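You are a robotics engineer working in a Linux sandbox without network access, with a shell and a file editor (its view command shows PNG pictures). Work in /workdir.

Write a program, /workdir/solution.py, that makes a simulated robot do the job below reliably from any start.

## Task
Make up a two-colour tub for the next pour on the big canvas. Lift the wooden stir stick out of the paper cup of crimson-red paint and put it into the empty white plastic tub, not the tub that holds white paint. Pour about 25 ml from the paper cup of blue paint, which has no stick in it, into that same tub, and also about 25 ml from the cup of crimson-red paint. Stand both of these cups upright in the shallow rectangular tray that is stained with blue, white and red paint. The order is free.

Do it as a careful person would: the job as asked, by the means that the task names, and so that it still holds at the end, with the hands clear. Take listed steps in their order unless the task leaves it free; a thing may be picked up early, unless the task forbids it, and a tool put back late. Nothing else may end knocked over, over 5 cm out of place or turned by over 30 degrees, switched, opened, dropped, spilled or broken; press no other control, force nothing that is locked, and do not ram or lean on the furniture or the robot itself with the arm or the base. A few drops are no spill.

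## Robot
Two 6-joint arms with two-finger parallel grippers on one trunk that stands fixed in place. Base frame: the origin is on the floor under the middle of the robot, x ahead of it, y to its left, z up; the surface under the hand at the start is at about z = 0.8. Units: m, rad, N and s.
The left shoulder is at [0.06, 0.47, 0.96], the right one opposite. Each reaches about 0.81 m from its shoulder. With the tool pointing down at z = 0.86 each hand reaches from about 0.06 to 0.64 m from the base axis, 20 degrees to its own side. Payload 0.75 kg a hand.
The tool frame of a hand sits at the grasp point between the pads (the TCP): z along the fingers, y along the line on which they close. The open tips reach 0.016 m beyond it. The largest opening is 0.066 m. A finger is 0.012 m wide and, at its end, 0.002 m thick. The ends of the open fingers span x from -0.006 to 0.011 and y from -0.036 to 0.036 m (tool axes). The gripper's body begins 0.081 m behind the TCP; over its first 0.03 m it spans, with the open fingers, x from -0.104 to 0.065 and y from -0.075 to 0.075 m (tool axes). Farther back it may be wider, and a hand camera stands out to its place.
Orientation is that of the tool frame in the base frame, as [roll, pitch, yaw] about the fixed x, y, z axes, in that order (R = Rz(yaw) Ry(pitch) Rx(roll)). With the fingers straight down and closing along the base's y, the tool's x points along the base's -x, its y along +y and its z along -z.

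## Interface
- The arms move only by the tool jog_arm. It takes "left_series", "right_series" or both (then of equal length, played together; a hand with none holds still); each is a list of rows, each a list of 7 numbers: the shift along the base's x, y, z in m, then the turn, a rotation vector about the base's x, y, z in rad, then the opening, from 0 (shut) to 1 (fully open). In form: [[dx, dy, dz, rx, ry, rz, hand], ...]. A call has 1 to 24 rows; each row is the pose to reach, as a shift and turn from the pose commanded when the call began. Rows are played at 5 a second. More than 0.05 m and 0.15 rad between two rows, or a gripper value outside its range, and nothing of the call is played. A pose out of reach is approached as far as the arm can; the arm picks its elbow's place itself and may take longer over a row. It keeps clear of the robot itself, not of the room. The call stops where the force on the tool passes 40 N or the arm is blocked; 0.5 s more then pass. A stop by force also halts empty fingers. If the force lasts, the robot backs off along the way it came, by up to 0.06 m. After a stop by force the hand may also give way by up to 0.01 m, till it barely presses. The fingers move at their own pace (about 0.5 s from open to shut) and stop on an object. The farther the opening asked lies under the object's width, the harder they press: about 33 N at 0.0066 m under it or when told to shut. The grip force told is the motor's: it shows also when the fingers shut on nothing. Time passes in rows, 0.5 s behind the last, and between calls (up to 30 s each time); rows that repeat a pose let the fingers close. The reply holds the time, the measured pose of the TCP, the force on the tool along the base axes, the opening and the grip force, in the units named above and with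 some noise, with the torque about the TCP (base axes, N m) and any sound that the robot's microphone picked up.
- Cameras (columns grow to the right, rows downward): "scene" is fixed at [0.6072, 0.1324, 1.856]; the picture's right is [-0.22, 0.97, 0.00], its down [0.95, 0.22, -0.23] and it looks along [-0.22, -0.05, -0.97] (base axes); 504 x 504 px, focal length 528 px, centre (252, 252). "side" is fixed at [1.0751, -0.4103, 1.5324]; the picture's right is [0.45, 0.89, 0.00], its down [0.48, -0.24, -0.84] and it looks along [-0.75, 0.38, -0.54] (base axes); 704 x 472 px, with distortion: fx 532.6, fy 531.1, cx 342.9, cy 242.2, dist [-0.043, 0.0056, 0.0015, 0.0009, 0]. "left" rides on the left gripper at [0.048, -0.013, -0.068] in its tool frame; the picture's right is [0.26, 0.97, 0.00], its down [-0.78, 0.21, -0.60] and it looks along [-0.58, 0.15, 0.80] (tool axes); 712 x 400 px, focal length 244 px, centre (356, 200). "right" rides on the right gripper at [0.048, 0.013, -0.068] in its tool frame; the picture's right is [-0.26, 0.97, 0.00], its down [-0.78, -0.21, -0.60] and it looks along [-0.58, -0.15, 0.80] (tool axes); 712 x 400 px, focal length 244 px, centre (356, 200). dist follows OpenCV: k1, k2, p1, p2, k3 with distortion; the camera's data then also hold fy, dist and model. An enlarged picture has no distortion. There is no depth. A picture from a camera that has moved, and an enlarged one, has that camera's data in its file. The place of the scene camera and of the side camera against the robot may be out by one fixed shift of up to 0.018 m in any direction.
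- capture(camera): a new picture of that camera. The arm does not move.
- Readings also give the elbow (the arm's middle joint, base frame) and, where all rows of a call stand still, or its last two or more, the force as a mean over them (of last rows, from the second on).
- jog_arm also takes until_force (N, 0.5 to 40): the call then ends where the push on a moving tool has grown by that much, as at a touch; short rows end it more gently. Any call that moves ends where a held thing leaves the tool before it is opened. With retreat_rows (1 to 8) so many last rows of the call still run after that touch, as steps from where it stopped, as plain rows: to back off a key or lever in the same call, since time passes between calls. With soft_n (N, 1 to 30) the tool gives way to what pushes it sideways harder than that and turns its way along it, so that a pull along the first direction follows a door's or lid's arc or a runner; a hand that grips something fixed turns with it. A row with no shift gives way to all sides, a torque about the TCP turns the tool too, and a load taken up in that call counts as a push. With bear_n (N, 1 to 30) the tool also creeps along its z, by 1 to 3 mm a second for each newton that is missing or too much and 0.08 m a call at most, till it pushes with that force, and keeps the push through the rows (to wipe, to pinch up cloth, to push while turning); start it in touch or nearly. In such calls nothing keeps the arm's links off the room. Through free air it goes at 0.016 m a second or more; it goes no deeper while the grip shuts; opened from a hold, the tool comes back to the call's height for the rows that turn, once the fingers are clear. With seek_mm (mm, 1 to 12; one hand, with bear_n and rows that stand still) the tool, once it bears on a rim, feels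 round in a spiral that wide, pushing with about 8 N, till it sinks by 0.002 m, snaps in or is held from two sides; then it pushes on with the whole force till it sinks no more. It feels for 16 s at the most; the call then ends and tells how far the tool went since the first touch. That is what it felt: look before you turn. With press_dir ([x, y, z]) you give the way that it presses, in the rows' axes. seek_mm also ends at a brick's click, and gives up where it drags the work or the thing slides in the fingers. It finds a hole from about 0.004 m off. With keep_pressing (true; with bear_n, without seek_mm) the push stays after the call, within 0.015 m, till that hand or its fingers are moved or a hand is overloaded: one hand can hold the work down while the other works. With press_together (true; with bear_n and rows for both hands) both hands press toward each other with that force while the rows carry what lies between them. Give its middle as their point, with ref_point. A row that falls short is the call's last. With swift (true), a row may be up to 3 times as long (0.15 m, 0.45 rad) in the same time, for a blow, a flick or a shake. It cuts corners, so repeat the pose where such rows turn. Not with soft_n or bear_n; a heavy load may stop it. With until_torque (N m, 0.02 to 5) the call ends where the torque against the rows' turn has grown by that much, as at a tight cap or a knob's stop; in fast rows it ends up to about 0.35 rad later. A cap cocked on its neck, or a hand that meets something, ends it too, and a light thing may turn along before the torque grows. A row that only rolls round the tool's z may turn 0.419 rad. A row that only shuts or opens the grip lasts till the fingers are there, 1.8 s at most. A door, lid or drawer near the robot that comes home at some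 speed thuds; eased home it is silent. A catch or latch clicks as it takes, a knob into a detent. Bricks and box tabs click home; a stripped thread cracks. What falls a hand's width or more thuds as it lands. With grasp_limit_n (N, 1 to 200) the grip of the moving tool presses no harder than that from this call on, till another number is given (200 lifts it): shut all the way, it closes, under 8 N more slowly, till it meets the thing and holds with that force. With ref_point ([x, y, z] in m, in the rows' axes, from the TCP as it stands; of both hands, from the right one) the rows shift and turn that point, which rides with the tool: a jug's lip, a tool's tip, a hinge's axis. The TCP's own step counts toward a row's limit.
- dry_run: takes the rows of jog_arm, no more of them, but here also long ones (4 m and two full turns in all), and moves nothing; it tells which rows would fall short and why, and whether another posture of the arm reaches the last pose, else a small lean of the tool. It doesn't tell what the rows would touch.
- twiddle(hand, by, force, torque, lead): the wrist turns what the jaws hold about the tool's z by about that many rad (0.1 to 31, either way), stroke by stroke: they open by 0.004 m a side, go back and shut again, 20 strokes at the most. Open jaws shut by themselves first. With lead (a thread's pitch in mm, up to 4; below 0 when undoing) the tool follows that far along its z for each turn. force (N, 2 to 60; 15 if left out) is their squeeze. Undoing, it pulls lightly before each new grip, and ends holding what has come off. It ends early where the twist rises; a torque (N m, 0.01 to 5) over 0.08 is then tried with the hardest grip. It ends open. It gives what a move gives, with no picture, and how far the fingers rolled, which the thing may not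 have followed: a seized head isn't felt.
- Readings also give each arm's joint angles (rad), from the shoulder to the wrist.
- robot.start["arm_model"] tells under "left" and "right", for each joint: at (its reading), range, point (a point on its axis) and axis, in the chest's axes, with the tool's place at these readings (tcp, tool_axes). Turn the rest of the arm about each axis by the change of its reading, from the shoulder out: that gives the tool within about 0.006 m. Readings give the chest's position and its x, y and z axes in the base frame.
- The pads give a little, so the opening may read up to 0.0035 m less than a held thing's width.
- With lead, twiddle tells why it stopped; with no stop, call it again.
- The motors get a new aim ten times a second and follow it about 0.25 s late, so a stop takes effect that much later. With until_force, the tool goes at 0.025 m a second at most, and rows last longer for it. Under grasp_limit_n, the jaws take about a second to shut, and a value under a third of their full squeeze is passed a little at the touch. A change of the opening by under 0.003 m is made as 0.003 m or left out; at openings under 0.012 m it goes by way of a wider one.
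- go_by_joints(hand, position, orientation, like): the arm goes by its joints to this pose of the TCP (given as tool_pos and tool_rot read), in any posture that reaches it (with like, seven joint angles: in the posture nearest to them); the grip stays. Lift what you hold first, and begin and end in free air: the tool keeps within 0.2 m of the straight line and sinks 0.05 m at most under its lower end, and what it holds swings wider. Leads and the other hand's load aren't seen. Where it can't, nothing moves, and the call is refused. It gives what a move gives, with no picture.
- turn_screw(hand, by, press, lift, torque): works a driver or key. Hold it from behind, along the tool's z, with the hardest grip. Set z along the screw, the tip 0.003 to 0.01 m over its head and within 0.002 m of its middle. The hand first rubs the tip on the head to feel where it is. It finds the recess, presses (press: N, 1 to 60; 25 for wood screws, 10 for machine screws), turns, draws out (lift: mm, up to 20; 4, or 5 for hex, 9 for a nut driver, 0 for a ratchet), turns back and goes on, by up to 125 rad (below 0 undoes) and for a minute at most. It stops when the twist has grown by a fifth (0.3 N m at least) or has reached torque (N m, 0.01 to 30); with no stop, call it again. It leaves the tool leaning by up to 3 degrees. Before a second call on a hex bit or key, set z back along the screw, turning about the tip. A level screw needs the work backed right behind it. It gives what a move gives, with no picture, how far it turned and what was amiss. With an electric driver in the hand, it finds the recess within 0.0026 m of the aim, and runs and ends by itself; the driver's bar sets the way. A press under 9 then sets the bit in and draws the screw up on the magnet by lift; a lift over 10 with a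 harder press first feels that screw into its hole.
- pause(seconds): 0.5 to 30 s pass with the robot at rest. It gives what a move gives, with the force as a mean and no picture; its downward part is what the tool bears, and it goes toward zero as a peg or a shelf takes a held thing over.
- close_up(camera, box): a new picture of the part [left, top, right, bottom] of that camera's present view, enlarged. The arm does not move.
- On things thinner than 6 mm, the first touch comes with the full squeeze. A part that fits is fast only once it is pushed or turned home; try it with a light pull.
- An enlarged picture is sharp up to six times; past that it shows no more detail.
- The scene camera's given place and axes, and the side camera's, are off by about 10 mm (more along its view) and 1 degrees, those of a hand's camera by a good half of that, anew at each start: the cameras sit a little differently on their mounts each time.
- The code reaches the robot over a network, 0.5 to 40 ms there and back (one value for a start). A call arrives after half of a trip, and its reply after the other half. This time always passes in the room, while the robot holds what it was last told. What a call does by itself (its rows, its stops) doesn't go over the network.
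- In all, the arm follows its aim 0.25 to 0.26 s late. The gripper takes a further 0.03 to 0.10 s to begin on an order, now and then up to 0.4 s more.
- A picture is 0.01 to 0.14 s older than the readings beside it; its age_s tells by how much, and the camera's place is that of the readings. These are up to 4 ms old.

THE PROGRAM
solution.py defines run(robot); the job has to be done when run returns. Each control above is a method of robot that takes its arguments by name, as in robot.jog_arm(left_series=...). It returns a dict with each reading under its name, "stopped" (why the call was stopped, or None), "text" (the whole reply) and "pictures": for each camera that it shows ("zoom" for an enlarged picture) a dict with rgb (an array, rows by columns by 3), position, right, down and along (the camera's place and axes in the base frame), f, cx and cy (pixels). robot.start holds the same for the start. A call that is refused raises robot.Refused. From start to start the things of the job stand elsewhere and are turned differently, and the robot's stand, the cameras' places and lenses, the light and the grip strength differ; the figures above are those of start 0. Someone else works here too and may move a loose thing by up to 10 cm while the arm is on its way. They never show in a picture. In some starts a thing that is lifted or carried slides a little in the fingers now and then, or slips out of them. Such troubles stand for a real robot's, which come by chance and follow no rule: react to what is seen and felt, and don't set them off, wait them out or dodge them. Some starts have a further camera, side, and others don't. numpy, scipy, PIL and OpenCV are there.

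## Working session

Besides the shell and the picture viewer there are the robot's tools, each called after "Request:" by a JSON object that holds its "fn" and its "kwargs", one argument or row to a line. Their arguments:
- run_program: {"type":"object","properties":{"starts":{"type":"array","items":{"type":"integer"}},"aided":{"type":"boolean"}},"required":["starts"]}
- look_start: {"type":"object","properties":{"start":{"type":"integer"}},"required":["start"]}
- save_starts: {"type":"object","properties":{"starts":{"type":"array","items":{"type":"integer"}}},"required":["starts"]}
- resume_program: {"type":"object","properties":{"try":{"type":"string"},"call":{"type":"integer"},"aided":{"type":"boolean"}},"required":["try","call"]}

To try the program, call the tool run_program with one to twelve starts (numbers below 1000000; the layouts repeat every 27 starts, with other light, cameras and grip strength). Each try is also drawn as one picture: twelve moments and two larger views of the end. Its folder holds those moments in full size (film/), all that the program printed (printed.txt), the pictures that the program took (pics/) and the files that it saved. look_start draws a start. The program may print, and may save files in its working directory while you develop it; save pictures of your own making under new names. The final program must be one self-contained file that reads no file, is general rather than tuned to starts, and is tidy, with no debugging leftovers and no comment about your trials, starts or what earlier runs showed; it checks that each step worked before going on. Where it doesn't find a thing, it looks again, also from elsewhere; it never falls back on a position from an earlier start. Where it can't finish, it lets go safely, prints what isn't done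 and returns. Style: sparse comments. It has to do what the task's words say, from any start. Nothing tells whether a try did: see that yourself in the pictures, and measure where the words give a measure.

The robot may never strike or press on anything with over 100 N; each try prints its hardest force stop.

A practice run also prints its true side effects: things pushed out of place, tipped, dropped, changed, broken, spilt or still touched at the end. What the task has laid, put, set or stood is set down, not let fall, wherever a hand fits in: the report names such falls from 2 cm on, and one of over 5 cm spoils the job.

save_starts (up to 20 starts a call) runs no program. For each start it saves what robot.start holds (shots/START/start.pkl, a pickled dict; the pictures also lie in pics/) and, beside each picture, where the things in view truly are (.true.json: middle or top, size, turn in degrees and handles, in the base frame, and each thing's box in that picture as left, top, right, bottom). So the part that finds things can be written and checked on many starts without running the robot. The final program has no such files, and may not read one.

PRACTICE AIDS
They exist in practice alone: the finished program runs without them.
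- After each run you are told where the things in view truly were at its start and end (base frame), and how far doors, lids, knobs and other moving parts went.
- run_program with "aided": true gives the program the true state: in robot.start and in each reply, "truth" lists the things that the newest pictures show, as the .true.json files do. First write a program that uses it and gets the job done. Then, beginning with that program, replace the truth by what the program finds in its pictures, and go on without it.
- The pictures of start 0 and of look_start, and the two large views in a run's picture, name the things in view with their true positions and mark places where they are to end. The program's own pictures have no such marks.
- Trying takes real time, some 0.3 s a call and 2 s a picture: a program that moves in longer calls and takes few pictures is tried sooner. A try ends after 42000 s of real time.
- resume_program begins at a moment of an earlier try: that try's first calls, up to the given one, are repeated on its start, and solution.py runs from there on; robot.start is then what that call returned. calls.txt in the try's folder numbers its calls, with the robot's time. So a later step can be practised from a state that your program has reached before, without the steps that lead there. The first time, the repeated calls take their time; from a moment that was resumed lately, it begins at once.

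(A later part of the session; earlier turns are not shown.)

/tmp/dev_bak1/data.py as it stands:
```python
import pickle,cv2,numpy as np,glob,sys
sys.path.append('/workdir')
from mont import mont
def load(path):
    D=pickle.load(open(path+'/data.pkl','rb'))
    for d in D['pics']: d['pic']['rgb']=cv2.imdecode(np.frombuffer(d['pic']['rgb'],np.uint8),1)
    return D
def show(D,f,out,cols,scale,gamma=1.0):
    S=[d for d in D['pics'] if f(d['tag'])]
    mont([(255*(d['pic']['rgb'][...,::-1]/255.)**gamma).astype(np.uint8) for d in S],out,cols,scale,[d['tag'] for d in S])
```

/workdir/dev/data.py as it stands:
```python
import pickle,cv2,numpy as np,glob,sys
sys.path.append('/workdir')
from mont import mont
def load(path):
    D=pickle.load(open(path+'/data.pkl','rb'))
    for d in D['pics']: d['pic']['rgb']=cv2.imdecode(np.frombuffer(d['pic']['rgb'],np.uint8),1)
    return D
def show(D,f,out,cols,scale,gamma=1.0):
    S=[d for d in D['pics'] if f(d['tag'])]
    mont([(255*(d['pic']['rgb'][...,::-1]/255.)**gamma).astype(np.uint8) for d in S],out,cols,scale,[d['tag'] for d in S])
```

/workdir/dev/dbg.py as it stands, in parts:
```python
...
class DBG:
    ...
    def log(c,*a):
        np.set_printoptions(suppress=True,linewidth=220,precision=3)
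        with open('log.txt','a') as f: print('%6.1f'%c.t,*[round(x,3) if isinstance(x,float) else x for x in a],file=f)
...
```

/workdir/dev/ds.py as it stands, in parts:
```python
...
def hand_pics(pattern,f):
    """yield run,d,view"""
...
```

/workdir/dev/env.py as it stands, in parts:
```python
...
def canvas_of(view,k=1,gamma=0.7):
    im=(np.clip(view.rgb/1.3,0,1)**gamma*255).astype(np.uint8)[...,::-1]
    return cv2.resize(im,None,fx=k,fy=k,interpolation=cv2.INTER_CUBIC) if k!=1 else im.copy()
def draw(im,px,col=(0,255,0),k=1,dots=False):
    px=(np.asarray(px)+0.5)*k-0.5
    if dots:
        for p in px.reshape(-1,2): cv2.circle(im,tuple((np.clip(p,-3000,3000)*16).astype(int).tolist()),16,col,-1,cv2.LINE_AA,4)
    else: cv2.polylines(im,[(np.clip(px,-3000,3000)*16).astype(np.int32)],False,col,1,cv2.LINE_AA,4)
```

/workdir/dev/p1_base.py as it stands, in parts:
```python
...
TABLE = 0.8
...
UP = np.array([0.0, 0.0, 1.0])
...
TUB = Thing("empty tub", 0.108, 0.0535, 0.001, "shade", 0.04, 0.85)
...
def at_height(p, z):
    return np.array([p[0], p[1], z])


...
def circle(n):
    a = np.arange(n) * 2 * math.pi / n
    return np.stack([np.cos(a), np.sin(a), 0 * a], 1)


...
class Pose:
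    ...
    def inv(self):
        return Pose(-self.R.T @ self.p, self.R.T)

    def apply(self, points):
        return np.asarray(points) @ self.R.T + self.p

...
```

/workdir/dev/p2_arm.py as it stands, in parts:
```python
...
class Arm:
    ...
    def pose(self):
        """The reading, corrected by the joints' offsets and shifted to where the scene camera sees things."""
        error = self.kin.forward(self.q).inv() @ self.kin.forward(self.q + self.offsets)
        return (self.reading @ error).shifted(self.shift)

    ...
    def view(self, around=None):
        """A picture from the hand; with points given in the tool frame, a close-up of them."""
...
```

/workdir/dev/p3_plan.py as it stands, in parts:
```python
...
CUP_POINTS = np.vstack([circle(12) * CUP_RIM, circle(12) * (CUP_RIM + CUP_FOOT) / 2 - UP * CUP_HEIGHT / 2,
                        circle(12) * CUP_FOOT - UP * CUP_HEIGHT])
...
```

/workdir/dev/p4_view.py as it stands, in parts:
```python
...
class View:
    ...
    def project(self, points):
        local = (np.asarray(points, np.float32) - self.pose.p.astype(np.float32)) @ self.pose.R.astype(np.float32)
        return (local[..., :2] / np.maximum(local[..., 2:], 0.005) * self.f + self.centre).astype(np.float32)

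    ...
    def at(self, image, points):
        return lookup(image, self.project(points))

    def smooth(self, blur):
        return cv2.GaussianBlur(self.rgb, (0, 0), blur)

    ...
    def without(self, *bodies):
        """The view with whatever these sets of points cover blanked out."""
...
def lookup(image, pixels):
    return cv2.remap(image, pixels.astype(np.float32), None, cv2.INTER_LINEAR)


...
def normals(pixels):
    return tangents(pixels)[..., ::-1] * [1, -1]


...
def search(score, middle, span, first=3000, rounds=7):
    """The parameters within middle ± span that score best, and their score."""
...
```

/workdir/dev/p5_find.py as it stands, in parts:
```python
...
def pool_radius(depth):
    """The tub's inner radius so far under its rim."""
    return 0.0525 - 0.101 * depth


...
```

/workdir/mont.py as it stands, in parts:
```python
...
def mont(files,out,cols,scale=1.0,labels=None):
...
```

```bash
cd /workdir; cat dev/p7_job.py; cat dev/dbg.py dev/ds.py dev/tail.py dev/build.sh
```

```text
# ---------------------------------------------------------------- the job

CUP_GRIP, STICK_GRIP = 35, 25
POUR_PITCHES = (72, 69, 66, 63, 76)
RELAY_PITCHES = (70, 66, 62, 56, 50, 45)
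FILM = 1.5
ENOUGH = DOSE - 3


class Job:
    def __init__(self, robot):
        self.arms = [Arm(robot, "left"), Arm(robot, "right")]
        self.arm = None
        self.room = Room(robot)
        self.poured = dict.fromkeys(CUPS, -FILM)
        self.pours = dict.fromkeys(CUPS, 0)
        self.regrips = dict.fromkeys(CUPS, 0)

    def dosed(self, cup):
        return self.poured[cup] > ENOUGH or self.pours[cup] >= 4

    def undone(self):
        placed = [cup for cup in CUPS if {cup, TRAY} <= set(self.room.at) and self.room.in_tray(cup)]
        return (["putting the stick into the tub"] * (self.room.stick_in is not TUB)
                + [f"pouring from the {cup.name}" for cup in CUPS if self.poured[cup] <= ENOUGH]
                + [f"standing the {cup.name} in the tray" for cup in CUPS if cup not in placed])

    def advance(self):
        """Look round and do the next thing; False when nothing is left."""
        for arm in self.arms:
            if arm.load:
                raise Trouble(f"the {arm.load.name} is still in the {arm.hand} hand")
            arm.park()
            if arm.mount is None:
                arm.find_camera()
        self.room.survey(self.arms)
        if self.arm is None:
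            middle = np.mean([self.room.at[thing].p for thing in (RED, TUB, TRAY)], axis=0)
            arm = min(self.arms, key=lambda arm: norm(arm.shoulder - middle))
            self.room.calibrate(arm)
            self.arm = arm
            return True
        DBG.tag = "stick"  #D
        stick = self.room.find_stick()
        cups = [cup for cup in CUPS if not (self.dosed(cup) and self.room.in_tray(cup))]
        if self.room.stick_in is not TUB:
            self.move_stick(self.arm, stick)
        elif cups:
            self.serve(self.arm, cups[0])
        else:
            return False
        return True

    # ------------------------------------------------------------ handling

    def sight(self, view, thing):
        """Where the hand camera sees a thing that should not have moved."""
        pose = self.room.seek(view, thing, self.room.at[thing].p, 0.03)
        if not pose:
            raise Trouble(f"the {thing.name} is not where it was")
        return pose.p

    def close_in(self, arm, grasp, grasp_in):
        """Near a grasp along the fingers, correcting it from each picture on the way."""
        arm.opening = PINCH_OPENING
        DBG.tag = "high"  #D
        arm.go(raised(arm, grasp.back(0.08), HOVER))
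        grasp = grasp_in(arm.view())
        DBG.tag = "near"  #D
        for _ in range(3):
            arm.reach(grasp.back(0.045), 0.01)
            last, grasp = grasp, grasp_in(arm.view())
            if norm(grasp.p - last.p) < 0.005:
                break
        arm.reach(grasp, 0.008)
        arm.origin = grasp

    def carry(self, arm, goal, *but):
        arm.follow(arm.postures(route(arm, goal, self.room.solids(arm.load, *but) + [CLUTTER])))
        if arm.load in CUPS and abs(arm.width - arm.seen_width) > 0.0004:
            self.check_cup(arm)

    def spot(self, arm, thing, R):
        """Bring the load to where the hand camera sees a thing beside it; seek the thing anew if it is gone."""
        DBG.tag = "spot " + thing.name  #D
        room = self.room
        for higher in np.array([0, 0.02, 0, 0.04]) + 0.045 * (arm.load is STICK):
            _, pose = plan_look(arm, R, room.rim(thing), room.solids(thing, arm.load), higher=higher)
            if pose:
                self.carry(arm, pose)
                view = arm.view()
                if room.seek(view, thing, room.at[thing].p, 0.03):
                    for cup in CUPS:
                        if cup is not arm.load and shown(view, room.rim(cup), room.solids(cup, arm.load)) > 0.8:
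                            room.seek(view, cup, room.at[cup].p, 0.02)
                    return room.at[thing].p
            self.step_aside(arm)
        raise Trouble(f"the hand camera cannot see the {thing.name}")

    def step_aside(self, arm):
        pose = raised(arm, arm.pose, max(arm.pose.p[2], HOVER))
        turn = rz(-bearing(arm, pose.p) - arm.side * 0.1)
        self.carry(arm, Pose(arm.shoulder + turn @ (pose.p - arm.shoulder), turn @ pose.R))
        self.room.survey(self.arms)

    def release(self, arm):
        """Open a little and leave the way that disturbs the load least."""
        away = -arm.pose.R[:, 2] if arm.load is STICK else UP
        opening = 0.3 if arm.load is STICK else 0.4
        arm.load = None
        arm.grip(opening)
        arm.glide(arm.pose.shifted(away * 0.04), 0.008)

    def rise(self, arm):
        if arm.pose.p[2] < HOVER - 0.01:
            arm.glide(raised(arm, arm.pose, HOVER))

    def recover(self, arm):
        for attempt in range(4):
            try:
                if attempt == 2 and arm.load in CUPS:
                    self.set_aside(arm, arm.load)
                return self.let_go(arm)
            except (Trouble, arm.robot.Refused) as trouble:
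                print(trouble)

    def set_aside(self, arm, cup):
        """Stand a cup that cannot go back on the nearest bare spot."""
        for place in sorted(self.room.vacant(cup), key=lambda place: norm(place - arm.pose.p)):
            if plan_stand(arm, arm.hold, place, self.room.solids(cup))[0] > 0.3:
                return self.stand(arm, cup, place)

    def let_go(self, arm):
        """Put back what the hand still holds, and get clear."""
        if arm.load in CUPS:
            up = (arm.pose @ arm.hold.inv()).R[:, 2]
            if up[2] < 0.95:
                arm.glide(raised(arm, Pose(arm.pose.p, align(up, UP) @ arm.pose.R), max(arm.pose.p[2], HOVER)))
        if arm.load:
            if norm(arm.pose.p - arm.origin.p) > 0.05:
                self.carry(arm, plan_return(arm).shifted(UP * (0.1 if arm.load is STICK else 0.03)), RED)
            arm.put(plan_return(arm))
            self.release(arm)
        elif arm.opening < 0.3:
            arm.grip(0.4)
        self.rise(arm)

    # ------------------------------------------------------------ the stick

    def move_stick(self, arm, stick):
        room = self.room
        if not stick:
            raise Trouble("cannot find the stir stick")
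        score, hold = plan_stick_grasp(arm, stick, room.solids(RED))
        DBG.log("stick grasp", score, hold.R[0])  #D
        if score < -0.8:
            raise Trouble("the stick cannot be reached")

        def grasp_in(view):
            seen = find_leaning(view, RED, self.sight(view, RED))
            if not seen or seen.R[:, 0] @ stick.R[:, 0] < 0.95:
                raise Trouble("the stick is not where it was")
            return Pose(seen.p, stick.R) @ hold

        self.close_in(arm, stick @ hold, grasp_in)
        arm.grip(0, STICK_GRIP, 5)
        arm.load, arm.hold = STICK, hold
        DBG.held = "magenta stir stick"  #D
        arm.glide(arm.origin.shifted(UP * 0.05), 0.008)
        self.check_stick(arm)
        arm.wait(12)
        arm.glide(raised(arm, arm.origin, HOVER + 0.03), 0.01)
        room.stick_in = None
        self.spot(arm, TUB, plan_stick_drop(arm, room.at[TUB].p, room.solids(TUB))[1].R)
        DBG.tag = "stick over"  #D
        for _ in range(3):
            _, drop = plan_stick_drop(arm, room.at[TUB].p, room.solids(TUB))
            self.carry(arm, drop.shifted(UP * 0.135))
            self.check_stick(arm)
            tub = room.seek(arm.view(), TUB, room.at[TUB].p, 0.02)
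            if tub:
                break
            self.step_aside(arm)
        else:
            raise Trouble("the hand camera cannot see the tub")
        drop = plan_stick_drop(arm, tub.p, room.solids(TUB))[1]
        arm.reach(drop.shifted(UP * 0.125))
        arm.reach(drop.shifted(UP * 0.02), 0.008, 0.003)
        arm.put(drop)
        self.release(arm)
        self.rise(arm)
        DBG.tag = "stick left"  #D
        view = arm.view()
        if find_leaning(view, TUB, self.sight(view, TUB)):
            room.stick_in = TUB

    def check_stick(self, arm):
        view = arm.view()
        view.pose = arm.mount
        if not stick_in_hand(view, arm.hold):
            raise Trouble("the stick is not in the hand")

    # ------------------------------------------------------------ the cups

    def serve(self, arm, cup):
        """Pour from a cup and stand it in the tray, or first bring it within easy reach."""
        score, (hold, azimuth) = plan_pinch(arm, self.room.at[cup].p, self.room.solids(cup), POUR_PITCHES)
        DBG.log("serve", cup.name, score)  #D
        if score < 0.3:
            return self.relay(cup)
        self.pick(arm, cup, hold, azimuth)
        if not self.dosed(cup):
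            self.pour(arm, cup)
        slot = self.room.slot(arm, cup)
        tray = self.room.at[TRAY]
        azimuth = plan_stand(arm, arm.hold, tray.apply(slot), self.room.solids(cup))[1]
        self.spot(arm, TRAY, rz(azimuth) @ arm.hold.R)
        self.stand(arm, cup, self.room.at[TRAY].apply(self.room.slot(arm, cup)))

    def relay(self, cup):
        """Set a cup down, with either arm, where the pouring arm can take it with steep fingers."""
        room = self.room
        rim, solids = room.at[cup].p, room.solids(cup)
        places = [*room.vacant(cup), room.at[TRAY].apply(room.slot(self.arm, cup))]
        places = [(min(plan_pinch(self.arm, place, solids, POUR_PITCHES[:1])[0], 0.6) - 0.5 * norm(place - rim), place)
                  for place in places if norm(place - self.arm.shoulder) < 0.68 and 0.03 < norm(place - rim) < 0.3]
        places.sort(key=lambda option: -option[0])
        options = []
        for arm in self.arms:
            for pitch in RELAY_PITCHES:
                ease, (hold, azimuth) = plan_pinch(arm, rim, solids, [pitch])
                for worth, place in places if ease > 0.1 else ():
                    room_there = plan_stand(arm, hold, place, solids)[0]
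                    if room_there > 0.3:
                        score = min(ease, worth, room_there, 0.4) + 0.01 * (pitch - RELAY_PITCHES[-1])
                        options.append((score, (arm, hold, azimuth, place)))
                        break
        score, choice = best(options)
        if score < 0:
            raise Trouble(f"the {cup.name} is out of reach")
        arm, hold, azimuth, place = choice
        DBG.log("relay", arm.hand, score, np.degrees(math.asin(-hold.R[2, 2])), place)  #D
        if not arm.offsets.any():
            return room.calibrate(arm)
        self.pick(arm, cup, hold, azimuth)
        self.stand(arm, cup, place)

    def pick(self, arm, cup, hold, azimuth):
        def grasp_at(rim):
            return Pose(rim, rz(azimuth)) @ hold

        self.close_in(arm, grasp_at(self.room.at[cup].p), lambda view: grasp_at(self.sight(view, cup)))
        arm.grip(0, CUP_GRIP, 6)
        arm.load, arm.hold, arm.first_hold = cup, hold, hold
        DBG.held = "magenta paint cup" if cup is RED else "blue paint cup"  #D
        DBG.tag = "shut"  #D
        self.check_cup(arm, 0.22)
        self.trust_hold(arm, 0.005)
        arm.origin, arm.first_hold = arm.pose, arm.hold
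        arm.glide(arm.origin.shifted(UP * 0.035), 0.008)
        DBG.tag = "lifted"  #D
        self.check_cup(arm)
        self.trust_hold(arm, 0.006)

    def check_cup(self, arm, roll=0.002):
        """See how the cup sits in the fingers now; gives the close-up, in the cup's frame."""
        cup = arm.load
        if not 0.001 < arm.width < 0.014:
            arm.load = cup if arm.width > 0.001 else None
            raise Trouble(f"the fingers are not on the wall of the {cup.name}")
        view = arm.view(arm.hold.inv().apply(circle(24) * (CUP_RIM + 0.006)))
        view.pose, arm.seen_width = arm.mount, arm.width
        hold, sure = find_held(view, cup, arm.hold, roll)
        DBG.hold(arm, hold, sure)  #D
        if sure < 0.45:
            raise Trouble(f"cannot see how the {cup.name} sits in the hand")
        arm.hold, view.pose = hold, hold @ arm.mount
        return view

    def trust_hold(self, arm, slack):
        """A cup that has slid or twisted in the fingers is set down and gripped anew."""
        slack *= 1 + self.regrips[arm.load] ** 2 / 6
        slid = pinch_depth(arm.first_hold) - pinch_depth(arm.hold)
        twisted = norm(rotvec(arm.hold.R @ arm.first_hold.R.T))
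        DBG.log("trust", pinch_depth(arm.hold) * 1000, slid * 1000, math.degrees(twisted))  #D
        if not -1.6 * slack < slid < slack or twisted > 50 * slack:
            self.regrips[arm.load] += 1
            raise Trouble(f"the {arm.load.name} does not sit well in the fingers")

    def stand(self, arm, cup, rim):
        DBG.tag = "stand"  #D
        score, azimuth = plan_stand(arm, arm.hold, rim, self.room.solids(cup))
        DBG.log("stand", rim, score)  #D
        if score < -0.2:
            raise Trouble(f"there is no room to set the {cup.name} down")
        self.carry(arm, Pose(rim + UP * 0.04, rz(azimuth)) @ arm.hold)
        self.check_cup(arm)
        goal = Pose(rim, rz(azimuth)) @ arm.hold
        arm.reach(goal.shifted(UP * 0.025), 0.008, 0.003)
        arm.put(goal)
        DBG.placed(arm)  #D
        self.release(arm)
        self.rise(arm)

    # ------------------------------------------------------------ pouring

    def pour(self, arm, cup):
        """Tilt the cup till it can keep only what it held less the dose; measure, and top up if short."""
        for _ in range(6):
            score, azimuth = plan_pour(arm, self.room.at[TUB].p, self.room.solids(cup))
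            DBG.log("pour", score)  #D
            if score < 0:
                raise Trouble("the tub is out of reach")
            tub = self.spot(arm, TUB, rz(azimuth) @ arm.hold.R)
            pourer = Pourer(self, arm, tub, azimuth)
            DBG.tag = "pour " + cup.name  #D
            self.trust_hold(arm, 0.007)
            self.carry(arm, gauge_pose(arm, tub, azimuth))
            pourer.gauge()
            self.trust_hold(arm, 0.007)
            left = pourer.measure()
            while not self.dosed(cup) and tub_is_at(arm.view(), tub):
                total = left + self.poured[cup]
                pourer.drain(total - DOSE)
                self.pours[cup], self.poured[cup] = self.pours[cup] + 1, DOSE
                left = pourer.finish(total - DOSE)
                self.poured[cup] = total - left
                print(f"{cup.name}: {self.poured[cup]:.1f} ml poured")
            pourer.tilt_to(0)
            if self.dosed(cup):
                return
            self.step_aside(arm)
        raise Trouble("the tub does not stay under the cup")


class Pourer:
    """Tilts the held cup about its lip, over the tub."""

    def __init__(self, job, arm, tub, azimuth):
        self.job, self.arm, self.tub, self.azimuth = job, arm, tub, azimuth
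        self.tilt, self.steepest, self.cling = 0.0, 0.0, 0.005

    def pose(self, tilt):
        return pour_pose(self.arm, self.tub, self.azimuth, tilt)

    def up(self):
        return self.arm.hold.R @ self.arm.pose.R.T @ UP

    def tilt_to(self, tilt, step=0.05):
        tilts = self.tilt + (tilt - self.tilt) * eased(abs(tilt - self.tilt) / step)
        self.arm.follow(self.arm.postures([self.pose(between) for between in tilts]))
        self.tilt = tilt

    def gauge(self):
        """The height of the paint in the tub, always seen from the same pose."""
        arm = self.arm
        arm.glide(self.pose(0))
        arm.reach(gauge_pose(arm, self.tub, self.azimuth))
        floor = self.tub + circle(24) * 0.055 - UP * TUB.height
        DBG.tag, tag = "gauge", DBG.tag  #D
        view = arm.view(arm.pose.inv().apply(floor))
        arm.view()  #D
        DBG.tag = tag  #D
        middle, sure = find_pool(view, self.tub)
        DBG.log("pool", (middle - self.tub) * 1000, sure)  #D
        arm.glide(self.pose(0))
        return middle[2]

    def measure(self, guess=None):
        """Millilitres in the cup, from the paint's edge as it climbs the wall to just short of the lip."""
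        tilt = 0.38 if guess is None else brim_tilt(guess) - 0.14
        for _ in range(3):
            self.tilt_to(tilt)
            self.arm.wait(2)
            view = self.job.check_cup(self.arm)
            up, level, sure = find_paint(view, self.arm.load, self.up())
            millilitres = volume(up, level)
            DBG.log("paint", np.degrees([tilt, math.acos(up[2]), heading(up), brim_tilt(millilitres)]), millilitres, sure)  #D
            if sure < 0.05:
                raise Trouble(f"cannot see the paint in the {self.arm.load.name}")
            if tilt > brim_tilt(millilitres) - 0.26:
                break
            tilt = brim_tilt(millilitres) - 0.13
        return millilitres

    def drain(self, keep):
        """Tilt till about so many millilitres stay; thick paint clings past its brim."""
        self.steepest = min(brim_tilt(keep) + self.cling, 1.33)
        self.tilt_to(self.steepest, 0.035)

    def finish(self, keep):
        """Let the paint run out, right the cup and tell how much is left."""
        for _ in range(3):
            short = self.steepest - math.acos(self.up()[2])
            if short > 0.005:
                self.tilt_to(self.tilt + short)
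        DBG.drain(self, self.steepest)  #D
        for _ in range(3):
            self.arm.wait(14)
            if not self.running():
                break
        self.tilt_to(self.steepest - 0.35, 0.08)
        self.arm.wait(3)
        self.tilt_to(0)
        self.arm.wait(8)
        self.gauge()
        self.arm.wait(10)
        self.gauge()
        left = self.measure(keep)
        self.cling = np.clip(self.steepest - brim_tilt(left), 0.0, self.cling + 0.04)
        return left

    def running(self):
        """Whether paint still covers the lip."""
        arm, ring = self.arm, circle(72)
        ring = ring[ring @ unit(self.up() * [1, 1, 0]) < -0.96]
        lip = ring * (CUP_RIM + np.linspace(-0.003, 0.001, 12))[:, None, None]
        view = arm.view(arm.hold.inv().apply(circle(24) * (CUP_RIM + 0.006)))
        view.pose = arm.hold @ arm.mount
        cover = view.at(view.colour(arm.load.content), lip).min(0).mean()
        DBG.log("lip", float(cover))  #D
        return cover > 0.5


def run(robot):
    job, troubles = Job(robot), 0
    for _ in range(40):
        try:
            if troubles >= 14 or not job.advance():
                break
        except (Trouble, robot.Refused) as trouble:
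            print(trouble)
            DBG.log("TROUBLE", trouble)  #D
            troubles += 1
            for arm in job.arms:
                job.recover(arm)
    print("Not done: " + "; ".join(job.undone()) if job.undone() else "Done.")

import pickle
class DBG:
    pics=[]; truth={}; t=0; held=None; tag=''; extras=False
    NAMES={'crimson cup':'magenta paint cup','blue cup':'blue paint cup','empty tub':'used mixing tub','tray':'drip tray'}
    @classmethod
    def note(c,reply):
        c.t=reply.get('t',c.t)
        for t in reply.get('truth',[]) or []:
            o=c.truth.get(t['name'])
            if o and t['name']!=c.held and 'upturned' not in t['name'] and np.linalg.norm(np.array(o['centre'])-t['centre'])>0.008: c.log('MOVED',t['name'],o['centre'],o['yaw'],'->',t['centre'],t['yaw'],t.get('tilt'),c.tag)
            c.truth[t['name']]=t
    @classmethod
    def reply(c,arm,reply):
        c.note(reply)
        extra=[l for l in reply['text'].split('\n') if not l.startswith(('left_','right_','chest','t:','left joints','right joints','stops so far'))]
        F=reply.get(arm.hand+'_contact_force')
        if F is not None and norm(F)>24: c.log('FORCE',np.round(F),c.tag,arm.q.round(2))
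        if extra and hasattr(arm,'aim'): c.log('REPLY',extra)
    @classmethod
    def miss(c,arm,goal):
        d=(arm.pose.p-goal.p)*1000
        if norm(d)>4: c.log('miss',d.round(1),c.tag)
    @classmethod
    def log(c,*a):
        np.set_printoptions(suppress=True,linewidth=220,precision=3)
        with open('log.txt','a') as f: print('%6.1f'%c.t,*[round(x,3) if isinstance(x,float) else x for x in a],file=f)
    @classmethod
    def survey(c,room):
        c.log('survey',*['%s %s'%(k.name,(v.p[:2]-(c.truth[c.NAMES[k.name]]['centre'][:2] if c.NAMES[k.name] in c.truth else 0)).round(3)) for k,v in room.at.items()])
    @classmethod
    def true(c,arm):
        t=c.truth.get(c.NAMES[arm.load.name]); return (t['centre'],t.get('tilt')) if t else ''
    @classmethod
    def hold(c,arm,hold,sure):
        c.log('hold',c.tag,'w',arm.width,'sure',sure,'dp',((hold.p-arm.hold.p)*1000).round(1),'dr',np.degrees(rotvec(arm.hold.R@hold.R.T)).round(1),c.true(arm))
        if c.pics: c.pics[-1]['hold']=(hold.p,hold.R)
    @classmethod
    def placed(c,arm): c.log('placed',(arm.pose@arm.hold.inv()).p,c.true(arm))
    @classmethod
    def drain(c,p,tilt): c.log('drain',np.degrees([tilt,math.acos(p.up()[2]),heading(p.up())]),c.true(p.arm))
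    @classmethod
    def drained(c,p):
        if c.extras:
            t=c.tag; c.tag='drained'; p.arm.view(); c.tag=t
    @classmethod
    def pic(c,tag,reply,arm=None,**more):
        c.note(reply)
        name,p=next(iter(reply['pictures'].items())); p=dict(p)
        p['rgb']=cv2.imencode('.png',p['rgb'])[1].tobytes()
        d=dict(tag=tag,zoom=name=='zoom',pic=p,t=c.t,truth=dict(c.truth),**more)
        if arm: d.update(hand=arm.hand,p=arm.pose.p,R=arm.pose.R,q=arm.q,width=arm.width,twist=np.zeros(3),shift=arm.shift,offsets=arm.offsets,load=arm.load and arm.load.name,hold0=arm.hold and (arm.hold.p,arm.hold.R),mnt=(arm.mount.p,arm.mount.R))
        c.pics.append(d)
    @classmethod
    def save(c,robot):
        pickle.dump(dict(pics=c.pics,start=dict(robot.start)),open('data.pkl','wb'))
from env import *
def hand_pics(pattern,f):
    """yield run,d,view"""
    for r in sorted(sum([glob.glob(p) for p in pattern.split()],[])):
        if not os.path.exists(r+'/data.pkl'): continue
        D=load(r); st=D['start']; M={}
        for d in D['pics']:
            if not f(d['tag']): continue
            if 'hand' not in d: yield r,d,View(d['pic']); continue
            h=d['hand']
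            if 'mnt' in d: M[h]=Pose(*d['mnt'])
            if h not in M: M[h]=find_mount(st['pictures'][h],toolpose(st,h),st[h+'_gripper_width'])[0]
            d['mount']=M[h]; d['tool']=Pose(d['p'],d['R']@rot(d['twist']))
            v=hand_view(d['pic'],M[h],d['width']); v.pose=d['tool']@M[h]
            if d.get('load') in('crimson cup','blue cup') and not d['zoom']:
                cv2.fillConvexPoly(v.clear,v.outline((d['tool']@Pose(*d['hold0']).inv()).apply(CUP_POINTS*[1.08,1.08,1])),0)
            yield r,d,v
RUNS='runs/009_* runs/010_*'

_run=run
def run(robot):
    try: _run(robot)
    finally: DBG.save(robot)
#!/bin/bash
# build.sh dev|final
cd /workdir
if [ "$1" = final ]; then
  cat dev/p[1-9]_*.py | grep -v '#D$' | python -c "
import sys,re
s=sys.stdin.read()
s=re.sub(r'\n+(# -{64} )',r'\n\n\n\1',s)
print(s.rstrip())" > solution.py
else
  cat dev/p1_base.py dev/dbg.py dev/p[2-9]_*.py dev/tail.py > solution.py
fi
python -m py_compile solution.py && wc -l solution.py
```

```bash
cd /workdir/dev; cat env.py; cat > a.py <<'E'
from ds import *
ims=[]
for r,d,v in hand_pics('../runs/026_*',lambda t:t=='gauge'):
    if d['zoom']:
        im=d['pic']['rgb'].copy()
        print(r,d['t'],im.shape)
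        im=cv2.resize(im,(400,int(400*im.shape[0]/im.shape[1])))
        cv2.putText(im,r[-2:]+' %d'%d['t'],(5,20),0,0.6,(0,255,0),2)
        ims.append(im)
mont(ims[:24],'m1.png',6,1)
E
python a.py
```

```text
import sys,pickle,glob,time; sys.path+=['/workdir','/workdir/dev']
from lay import truth
from mont import mont
from data import load,show
class _D:
    tag=''; verbose=False
    def log(s,*a):
        if s.verbose: print(*a)
    def __getattr__(s,n): return lambda *a,**k:None
DBG=_D()
import os
for f in sorted(glob.glob('/workdir/dev/p[1-9]_*.py')): exec(compile(open(f).read(),f,'exec'))
np.set_printoptions(suppress=True,precision=2,linewidth=220)
def start(s): return pickle.load(open(f'/workdir/shots/{s}/start.pkl','rb'))
def toolpose(st,h): return Pose(np.array(st[h+'_tool_pos']),Rotation.from_euler('xyz',st[h+'_tool_rot']).as_matrix())
def canvas_of(view,k=1,gamma=0.7):
    im=(np.clip(view.rgb/1.3,0,1)**gamma*255).astype(np.uint8)[...,::-1]
    return cv2.resize(im,None,fx=k,fy=k,interpolation=cv2.INTER_CUBIC) if k!=1 else im.copy()
def draw(im,px,col=(0,255,0),k=1,dots=False):
    px=(np.asarray(px)+0.5)*k-0.5
    if dots:
        for p in px.reshape(-1,2): cv2.circle(im,tuple((np.clip(p,-3000,3000)*16).astype(int).tolist()),16,col,-1,cv2.LINE_AA,4)
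    else: cv2.polylines(im,[(np.clip(px,-3000,3000)*16).astype(np.int32)],False,col,1,cv2.LINE_AA,4)
../runs/026_start17 219.4 (400, 712, 3)
../runs/026_start17 275.4 (400, 712, 3)
../runs/026_start17 293.2 (400, 712, 3)
../runs/026_start17 374.1 (400, 712, 3)
../runs/026_start17 430.5 (400, 712, 3)
../runs/026_start17 448.1 (400, 712, 3)
../runs/026_start18 227.2 (400, 712, 3)
../runs/026_start18 285.2 (400, 712, 3)
../runs/026_start18 302.5 (400, 712, 3)
../runs/026_start18 422.4 (400, 712, 3)
../runs/026_start18 477.5 (400, 712, 3)
../runs/026_start18 494.6 (400, 712, 3)
../runs/026_start18 577.9 (400, 712, 3)
../runs/026_start18 596.0 (400, 712, 3)
../runs/026_start20 288.7 (400, 712, 3)
../runs/026_start20 345.6 (400, 712, 3)
../runs/026_start20 364.0 (400, 712, 3)
../runs/026_start20 445.9 (400, 712, 3)
../runs/026_start20 502.1 (400, 712, 3)
../runs/026_start20 519.1 (400, 712, 3)
../runs/026_start20 584.8 (400, 712, 3)
../runs/026_start20 601.9 (400, 712, 3)
../runs/026_start20 653.2 (400, 712, 3)
../runs/026_start20 671.1 (400, 712, 3)
```

View /workdir/dev/m1.png

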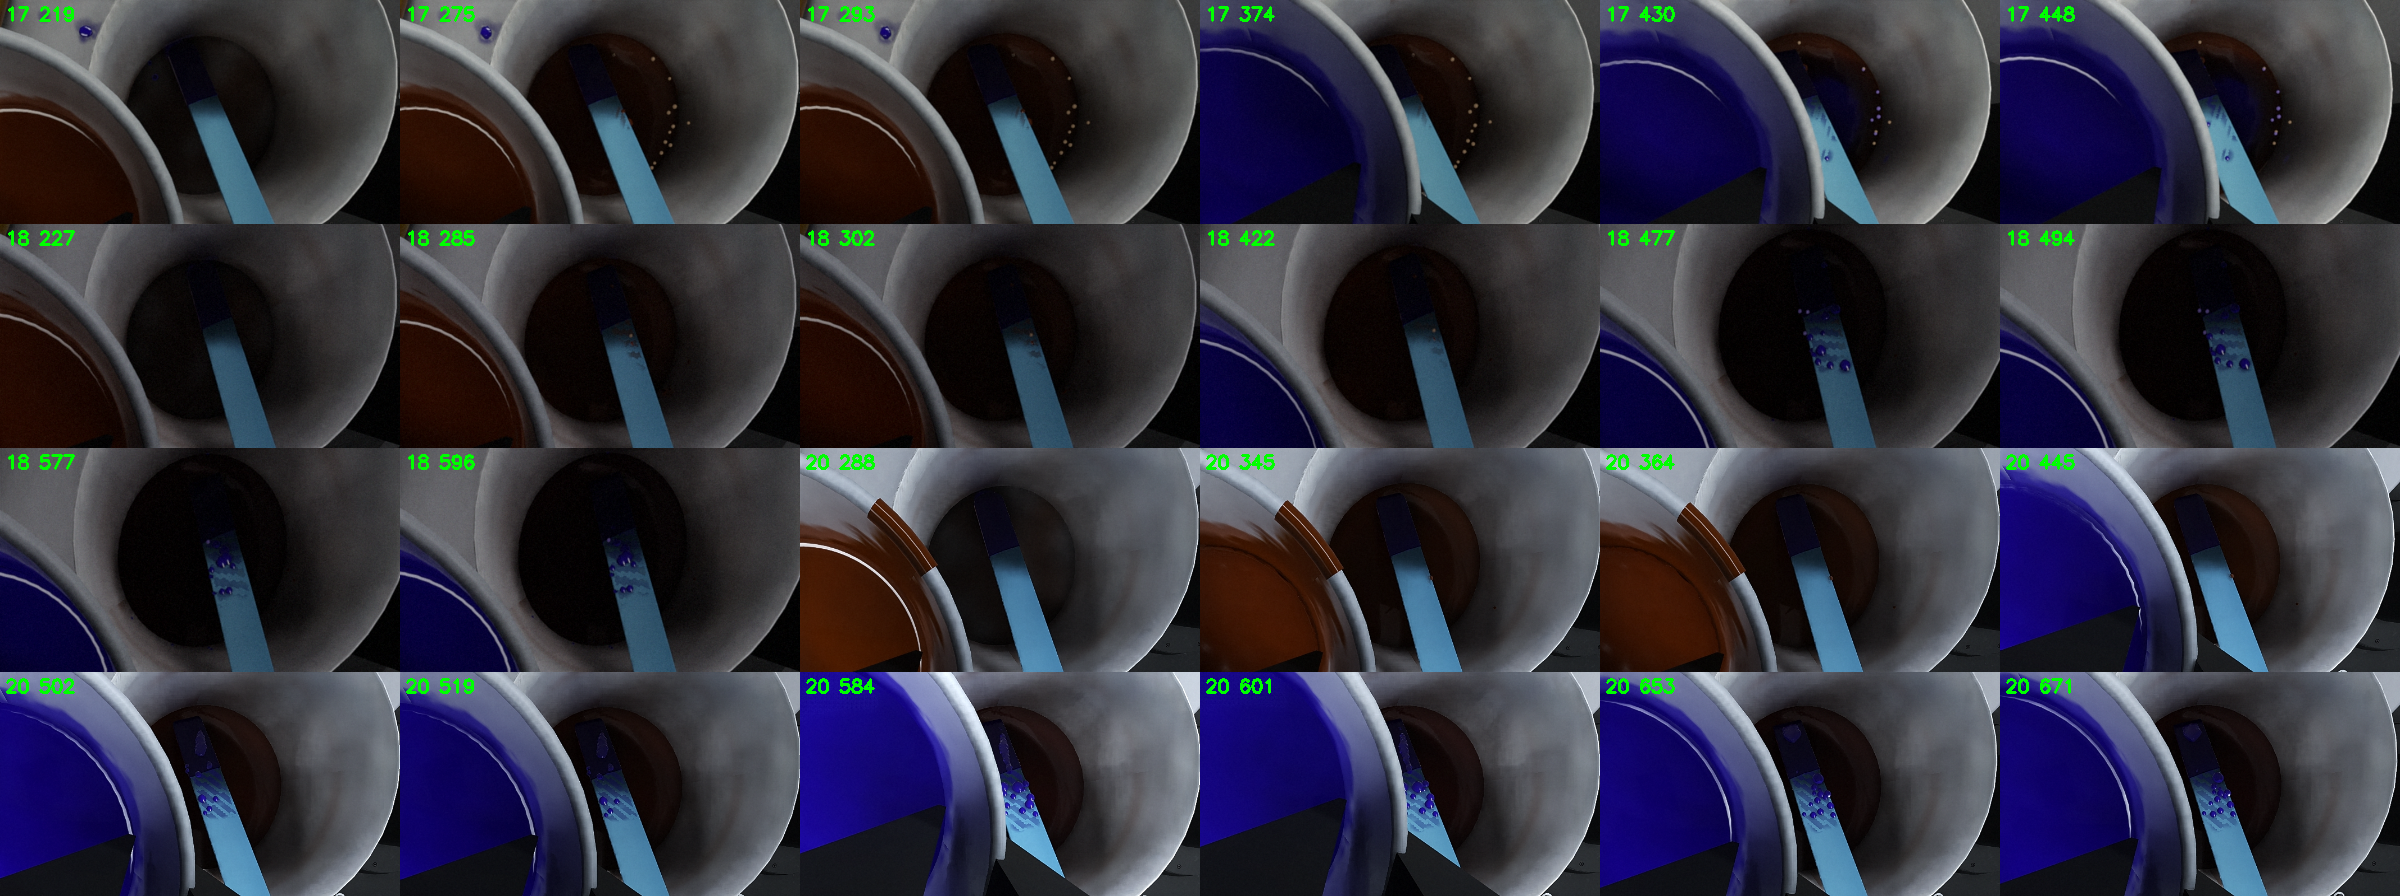

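```bash
cd /workdir/dev
cat > a.py <<'E'
from ds import *
for r,d,v in hand_pics('../runs/026_*',lambda t:t=='gauge'):
    if d['zoom']:
        hold=Pose(*d['hold0']); t=d['truth']['used mixing tub']
        cam=hold.apply(d['mount'].p)
        print(r[-2:],d['t'],'cam in cup',cam*1000,'mount',d['mount'].p*1000,'cam-tub',(v.pose.p-t['centre'])*1000,'f',v.f[0].round())
E
python a.py; grep -n "hold" ../runs/026_start20/log.txt | tail -42 | cut -c1-170
```

```text
17 219.4 cam in cup [ 25.75 -21.38  69.01] mount [ 52.8  -15.66 -70.89] cam-tub [ 26.57  13.22 229.19] f 819.0
17 275.4 cam in cup [ 24.29 -21.73  69.52] mount [ 52.8  -15.66 -70.89] cam-tub [ 27.77  11.9  229.24] f 826.0
17 293.2 cam in cup [ 24.29 -21.73  69.52] mount [ 52.8  -15.66 -70.89] cam-tub [ 26.97  12.35 229.12] f 826.0
17 374.1 cam in cup [ 15.56 -18.88  74.38] mount [ 52.8  -15.66 -70.89] cam-tub [ 27.67  12.25 233.46] f 886.0
17 430.5 cam in cup [ 15.39 -18.9   74.41] mount [ 52.8  -15.66 -70.89] cam-tub [ 25.94  11.67 233.3 ] f 878.0
17 448.1 cam in cup [ 15.39 -18.9   74.41] mount [ 52.8  -15.66 -70.89] cam-tub [ 27.35  12.19 234.88] f 886.0
18 227.2 cam in cup [ 24.85 -25.88  58.46] mount [ 46.59  -7.64 -64.14] cam-tub [ 48.08  30.3  219.46] f 761.0
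18 285.2 cam in cup [ 24.75 -26.3   58.5 ] mount [ 46.59  -7.64 -64.14] cam-tub [ 47.34  28.56 219.16] f 761.0
18 302.5 cam in cup [ 24.75 -26.3   58.5 ] mount [ 46.59  -7.64 -64.14] cam-tub [ 48.07  28.55 219.12] f 761.0
18 422.4 cam in cup [ 29.74 -24.99  58.53] mount [ 46.59  -7.64 -64.14] cam-tub [ 49.48  30.46 217.7 ] f 738.0
18 477.5 cam in cup [ 31.05 -24.71  56.88] mount [ 46.59  -7.64 -64.14] cam-tub [ 48.5   29.91 215.73] f 767.0
18 494.6 cam in cup [ 31.05 -24.71  56.88] mount [ 46.59  -7.64 -64.14] cam-tub [ 47.44  29.97 217.04] f 767.0
18 577.9 cam in cup [ 30.85 -24.7   56.89] mount [ 46.59  -7.64 -64.14] cam-tub [ 49.24  29.48 217.38] f 767.0
18 596.0 cam in cup [ 30.85 -24.7   56.89] mount [ 46.59  -7.64 -64.14] cam-tub [ 49.55  30.85 217.25] f 767.0
20 288.7 cam in cup [ 24.1  -24.53  65.72] mount [ 48.91 -10.87 -70.79] cam-tub [ 23.87  41.37 225.96] f 798.0
20 345.6 cam in cup [ 23.61 -23.9   64.72] mount [ 48.91 -10.87 -70.79] cam-tub [ 22.96  40.12 223.53] f 792.0
20 364.0 cam in cup [ 23.61 -23.9   64.72] mount [ 48.91 -10.87 -70.79] cam-tub [ 23.38  41.09 225.2 ] f 792.0
20 445.9 cam in cup [ 16.42 -23.41  69.91] mount [ 48.91 -10.87 -70.79] cam-tub [ 24.59  39.7  231.07] f 854.0
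20 502.1 cam in cup [ 16.6  -22.7   66.19] mount [ 48.91 -10.87 -70.79] cam-tub [ 24.94  40.89 226.57] f 847.0
20 519.1 cam in cup [ 16.6  -22.7   66.19] mount [ 48.91 -10.87 -70.79] cam-tub [ 24.91  39.83 225.31] f 840.0
20 584.8 cam in cup [ 11.01 -23.3   66.84] mount [ 48.91 -10.87 -70.79] cam-tub [ 23.95  40.42 225.32] f 870.0
20 601.9 cam in cup [ 11.01 -23.3   66.84] mount [ 48.91 -10.87 -70.79] cam-tub [ 24.4   39.23 226.84] f 878.0
20 653.2 cam in cup [ 15.53 -23.28  65.38] mount [ 48.91 -10.87 -70.79] cam-tub [ 24.37  39.94 226.01] f 833.0
20 671.1 cam in cup [ 15.53 -23.28  65.38] mount [ 48.91 -10.87 -70.79] cam-tub [ 24.19  39.43 225.66] f 833.0
63: 142.3 hold shut w 0.005 sure 0.979 dp [-0.1 -1.1  2.2] dr [-3.1 -1.7  0. ] ([0.548, -0.039, 0.84], 1)
65: 145.2 hold lifted w 0.005 sure 0.985 dp [-0.9  0.1 -0.5] dr [ 0.1 -1.8 -0. ] ([0.549, -0.036, 0.876], 3)
85: 183.5 hold shut w 0.005 sure 0.978 dp [-0.6 -0.7  3.8] dr [-3.4 -1.8  0. ] ([0.552, -0.04, 0.84], 2)
87: 186.3 hold lifted w 0.005 sure 0.98 dp [-0.1 -0.1 -0.2] dr [-0.1 -0.2 -0. ] ([0.552, -0.039, 0.875], 2)
104: 224.2 hold shut w 0.005 sure 0.979 dp [-0.1 -1.1  2.4] dr [-4.7 -3.  -0. ] ([0.555, -0.041, 0.84], 3)
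106: 227.1 hold lifted w 0.005 sure 0.981 dp [-0.2 -0.  -0.4] dr [-0.1 -0.  -0. ] ([0.555, -0.041, 0.88], 3)
110: 229.7 hold stand w 0.005 sure 0.981 dp [ 0.1 -0.1  0.3] dr [ 0.1  0.9 -0. ] ([0.5, 0.005, 0.868], 3)
128: 269.0 hold shut w 0.005 sure 0.898 dp [ 0.4  1.6 -0.3] dr [ 2.9 -0.8  0. ] ([0.502, 0.006, 0.841], 3)
130: 271.9 hold lifted w 0.005 sure 0.935 dp [-0.  -0.  -0.2] dr [ 0.1 -0.2  0. ] ([0.501, 0.006, 0.874], 3)
137: 297.1 hold pour blue cup w 0.005 sure 0.926 dp [-0.6  0.5 -0.5] dr [ 0.  -1.2  0. ] ([0.298, 0.297, 0.975], 21)
139: 303.9 hold pour blue cup w 0.005 sure 0.888 dp [ 0.1 -0.  -0.5] dr [0.1 1.1 0. ] ([0.292, 0.295, 0.975], 48)
146: 376.7 hold pour blue cup w 0.005 sure 0.931 dp [-0.4  0.2 -1.2] dr [0.1 0.3 0. ] ([0.293, 0.294, 0.97], 58)
150: 393.6 hold stand w 0.005 sure 0.945 dp [-0.7 -0.8  1.8] dr [-0.1 -2.3 -0. ] ([0.509, 0.137, 0.877], 3)
166: 426.5 hold shut w 0.006 sure 0.962 dp [-0.   1.7  1.1] dr [ 3.8 -0.5  0. ] ([0.695, 0.276, 0.841], 5)
168: 429.4 hold lifted w 0.006 sure 0.984 dp [ 0.   0.2 -0.3] dr [-0.1 -1.   0. ] ([0.696, 0.275, 0.881], 5)
175: 454.4 hold pour crimson cup w 0.006 sure 0.981 dp [-0.2  0.4 -1.1] dr [-0.  -0.5 -0. ] ([0.302, 0.297, 0.978], 20)
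177: 460.3 hold pour crimson cup w 0.005 sure 0.95 dp [-0.4  0.1 -2.4] dr [ 0.2 -0.   0. ] ([0.296, 0.294, 0.977], 34)
184: 529.8 hold pour crimson cup w 0.005 sure 0.96 dp [ 0.4 -0.5 -0.5] dr [-0.1  4.   0. ] ([0.296, 0.291, 0.972], 42)
192: 612.5 hold pour crimson cup w 0.004 sure 0.903 dp [-2.   0.  -0.2] dr [-0.  -4.4 -0. ] ([0.297, 0.288, 0.974], 42)
199: 681.6 hold pour crimson cup w 0.003 sure 0.881 dp [-1.5 -0.3  1.2] dr [-0.1 -4.1  0. ] ([0.296, 0.288, 0.972], 43)
205: 697.7 hold stand w 0.003 sure 0.902 dp [-1.1  0.1  2.1] dr [-0.1 -4.8  0. ] ([0.525, 0.223, 0.882], 6)
```

```bash
cd /workdir/dev; cat > t_pool.py <<'E'
from ds import *
def find_pool(view, rim):
    scale = view.scale(rim - UP * TUB.height)
    clear = cv2.erode(view.clear, np.ones((9, 9), np.uint8))

    def middles(guesses):
        flat = rim + guesses * [1, 1, 0] - UP * (TUB.height - 0.008)
        return flat + (view.pose.p - flat) * guesses[:, 2:] / (view.pose.p[2] - flat[:, 2:])

    def scorer(blur):
        light = np.log(view.smooth(blur)[..., 1] + 0.04)

        def score(guesses):
            middle = middles(guesses)
            pixels = view.project(middle[:, None] + circle(180)[::-1] * pool_radius(rim[2] - middle[:, 2:, None]))
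            out = normals(pixels) * blur
            step = lookup(light, pixels + out) - lookup(light, pixels - out)
            return (np.tanh(step / 0.5) * lookup(clear, pixels)).mean(1)
        return score

    guess, _ = search(scorer(0.002 * scale), np.zeros(3), [0.025, 0.025, 0.016], 4000)
    guess, sure = search(scorer(0.0005 * scale), guess, [0.002, 0.002, 0.005], 2000, 12)
    return middles(guess[None])[0], sure
ims=[]
for r,d,v in hand_pics(sys.argv[1],lambda t:t=='gauge'):
    if d['zoom']:
        hold=Pose(*d['hold0']); t=d['truth']['used mixing tub']
        v=v.without((d['tool']@hold.inv()).apply(CUP_POINTS*[1.08,1.08,1]))
        rim=at_height(t['centre'],TABLE+TUB.height)
        m,s=find_pool(v,rim)
        ring=m+circle(90)*pool_radius(rim[2]-m[2])
        print(r[-2:],d['t'],(m-rim)*1000,round(s,2),'shown',v.at(v.clear,ring[None]).mean().round(2))
        im=canvas_of(v,1,0.5); im[v.clear<0.5]//=2
        draw(im,v.project(ring),dots=True)
        ims.append(im[:,100:])
mont([ims[i] for i in (0,1,3,4,6,10,14,15,17,18,20,22)],'m1.png',3,1)
E
python t_pool.py '../runs/026_*'; sed -n 55,112p ../runs/026_start20/log.txt | cut -c1-200
```

```text
17 219.4 [  -4.33  -12.21 -101.91] 0.36 shown 0.69
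17 275.4 [ -4.72 -12.29 -98.42] 0.34 shown 0.68
17 293.2 [ -4.62 -12.25 -97.79] 0.31 shown 0.67
17 374.1 [  -6.4   -13.68 -102.37] 0.19 shown 0.49
17 430.5 [ -4.76 -11.93 -94.6 ] 0.25 shown 0.47
17 448.1 [ -4.49 -12.12 -95.17] 0.24 shown 0.49
18 227.2 [  21.36    1.87 -100.88] 0.45 shown 0.78
18 285.2 [ 21.58   2.23 -96.67] 0.5 shown 0.77
18 302.5 [ 21.56   2.24 -96.45] 0.49 shown 0.78
18 422.4 [ 21.21   1.76 -96.18] 0.74 shown 1.0
18 477.5 [ 21.     1.62 -93.51] 0.77 shown 1.0
18 494.6 [ 21.12   1.78 -93.55] 0.79 shown 1.0
18 577.9 [ 21.21   1.98 -91.81] 0.79 shown 1.0
18 596.0 [ 21.23   2.06 -91.98] 0.8 shown 1.0
20 288.7 [   2.4     7.17 -101.14] 0.37 shown 0.72
20 345.6 [  2.23   6.76 -96.6 ] 0.43 shown 0.7
20 364.0 [  2.61   7.38 -96.08] 0.43 shown 0.7
20 445.9 [  2.74   6.78 -96.44] 0.28 shown 0.51
20 502.1 [  3.12   6.   -97.38] 0.33 shown 0.53
20 519.1 [  2.46   6.08 -97.8 ] 0.32 shown 0.52
20 584.8 [   2.39    4.38 -100.1 ] 0.25 shown 0.37
20 601.9 [   1.93    1.48 -106.44] 0.22 shown 0.42
20 653.2 [  2.9    6.33 -95.89] 0.37 shown 0.52
20 671.1 [  3.2    5.29 -97.1 ] 0.35 shown 0.52
 122.9 find tray [0.505 0.192 0.808] 0.66 True
 122.9 survey empty tub [0.002 0.008] crimson cup [0.004 0.008] blue cup [0.002 0.008] tray [0.004 0.006]
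 122.9 find empty tub [0.355 0.322 0.93 ] 0.83 True
 122.9 leaning empty tub [0.303 0.365 0.919] 142.0 0.98
 122.9 serve blue cup -1.002
 122.9 relay right 0.65 68.637 [0.495 0.015 0.878]
 134.2 find blue cup [ 0.545 -0.03   0.888] 0.88 True
 137.8 find blue cup [ 0.543 -0.029  0.885] 0.97 True
 142.3 hold shut w 0.005 sure 0.979 dp [-0.1 -1.1  2.2] dr [-3.1 -1.7  0. ] ([0.548, -0.039, 0.84], 1)
 142.3 trust 28.78 1.943 3.554
 145.2 hold lifted w 0.005 sure 0.985 dp [-0.9  0.1 -0.5] dr [ 0.1 -1.8 -0. ] ([0.549, -0.036, 0.876], 3)
 145.2 trust 29.527 -0.747 1.814
 145.2 stand [0.495 0.015 0.878] -1.002
 145.2 TROUBLE there is no room to set the blue cup down
 148.8 FORCE [-22. -20.  -2.] stand [0.74 0.94 0.74 0.07 1.15 2.49]
 160.1 find empty tub [0.348 0.325 0.92 ] 0.74 True
 160.1 find crimson cup [0.697 0.293 0.844] 0.95 True
 160.1 find blue cup [ 0.545 -0.036  0.828] 0.88 True
 160.1 find tray [0.505 0.192 0.809] 0.66 True
 160.1 survey empty tub [0.002 0.008] crimson cup [0.004 0.008] blue cup [0.003 0.008] tray [0.004 0.006]
 160.1 find empty tub [0.355 0.322 0.93 ] 0.83 True
 160.1 leaning empty tub [0.301 0.366 0.917] 142.0 0.99
 160.1 serve blue cup -1.002
 160.1 relay right 0.623 68.637 [0.495 0.015 0.878]
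 171.2 FORCE [-17. -17.  -6.] high [0.72 0.65 0.81 0.07 1.34 2.48]
 171.2 find blue cup [ 0.549 -0.031  0.888] 0.91 True
 177.9 FORCE [-19. -16.  -4.] near [0.74 0.78 0.9  0.07 1.1  2.48]
 179.0 FORCE [19. 17.  1.] near [0.74 0.78 0.91 0.07 1.09 2.49]
 179.0 find blue cup [ 0.546 -0.03   0.885] 0.98 True
 181.6 FORCE [-17. -17.   0.] near [0.75 0.88 0.87 0.06 1.03 2.49]
 183.5 hold shut w 0.005 sure 0.978 dp [-0.6 -0.7  3.8] dr [-3.4 -1.8  0. ] ([0.552, -0.04, 0.84], 2)
 183.5 trust 27.294 3.429 3.881
 186.3 hold lifted w 0.005 sure 0.98 dp [-0.1 -0.1 -0.2] dr [-0.1 -0.2 -0. ] ([0.552, -0.039, 0.875], 2)
 186.3 trust 27.546 -0.252 0.175
 186.3 stand [0.495 0.015 0.878] -1.002
 186.3 TROUBLE there is no room to set the blue cup down
 196.6 FORCE [20. 18.  4.] stand [0.74 0.6  0.89 0.08 1.3  2.5 ]
 201.9 find empty tub [0.348 0.325 0.92 ] 0.73 True
 201.9 find crimson cup [0.697 0.292 0.844] 0.95 True
 201.9 find blue cup [ 0.547 -0.036  0.826] 0.88 True
 201.9 find tray [0.505 0.193 0.807] 0.66 True
 201.9 survey empty tub [0.002 0.008] crimson cup [0.004 0.008] blue cup [0.002 0.008] tray [0.004 0.006]
 201.9 find empty tub [0.355 0.321 0.93 ] 0.84 True
 201.9 leaning empty tub [0.302 0.365 0.919] 142.0 0.99
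 201.9 serve blue cup -1.002
 201.9 relay right 0.61 64.874 [0.495 0.015 0.878]
 213.2 FORCE [-20. -17.  -7.] high [0.7  0.66 0.82 0.12 1.28 2.46]
 213.2 find blue cup [ 0.551 -0.031  0.888] 0.94 True
 217.6 find blue cup [ 0.549 -0.031  0.885] 0.98 True
 224.2 hold shut w 0.005 sure 0.979 dp [-0.1 -1.1  2.4] dr [-4.7 -3.  -0. ] ([0.555, -0.041, 0.84], 3)
 224.2 trust 27.11 1.881 5.584
 227.1 hold lifted w 0.005 sure 0.981 dp [-0.2 -0.  -0.4] dr [-0.1 -0.  -0. ] ([0.555, -0.041, 0.88], 3)
 227.1 trust 27.552 -0.442 0.093
 227.1 stand [0.495 0.015 0.878] 0.399
 229.7 FORCE [-20. -22.  -4.] stand [0.84 0.88 0.75 0.1  1.16 2.62]
 229.7 hold stand w 0.005 sure 0.981 dp [ 0.1 -0.1  0.3] dr [ 0.1  0.9 -0. ] ([0.5, 0.005, 0.868], 3)
 234.9 miss [2.1 0.1 4.1] stand
 234.9 placed [0.497 0.015 0.882] ([0.503, 0.006, 0.839], 0)
```

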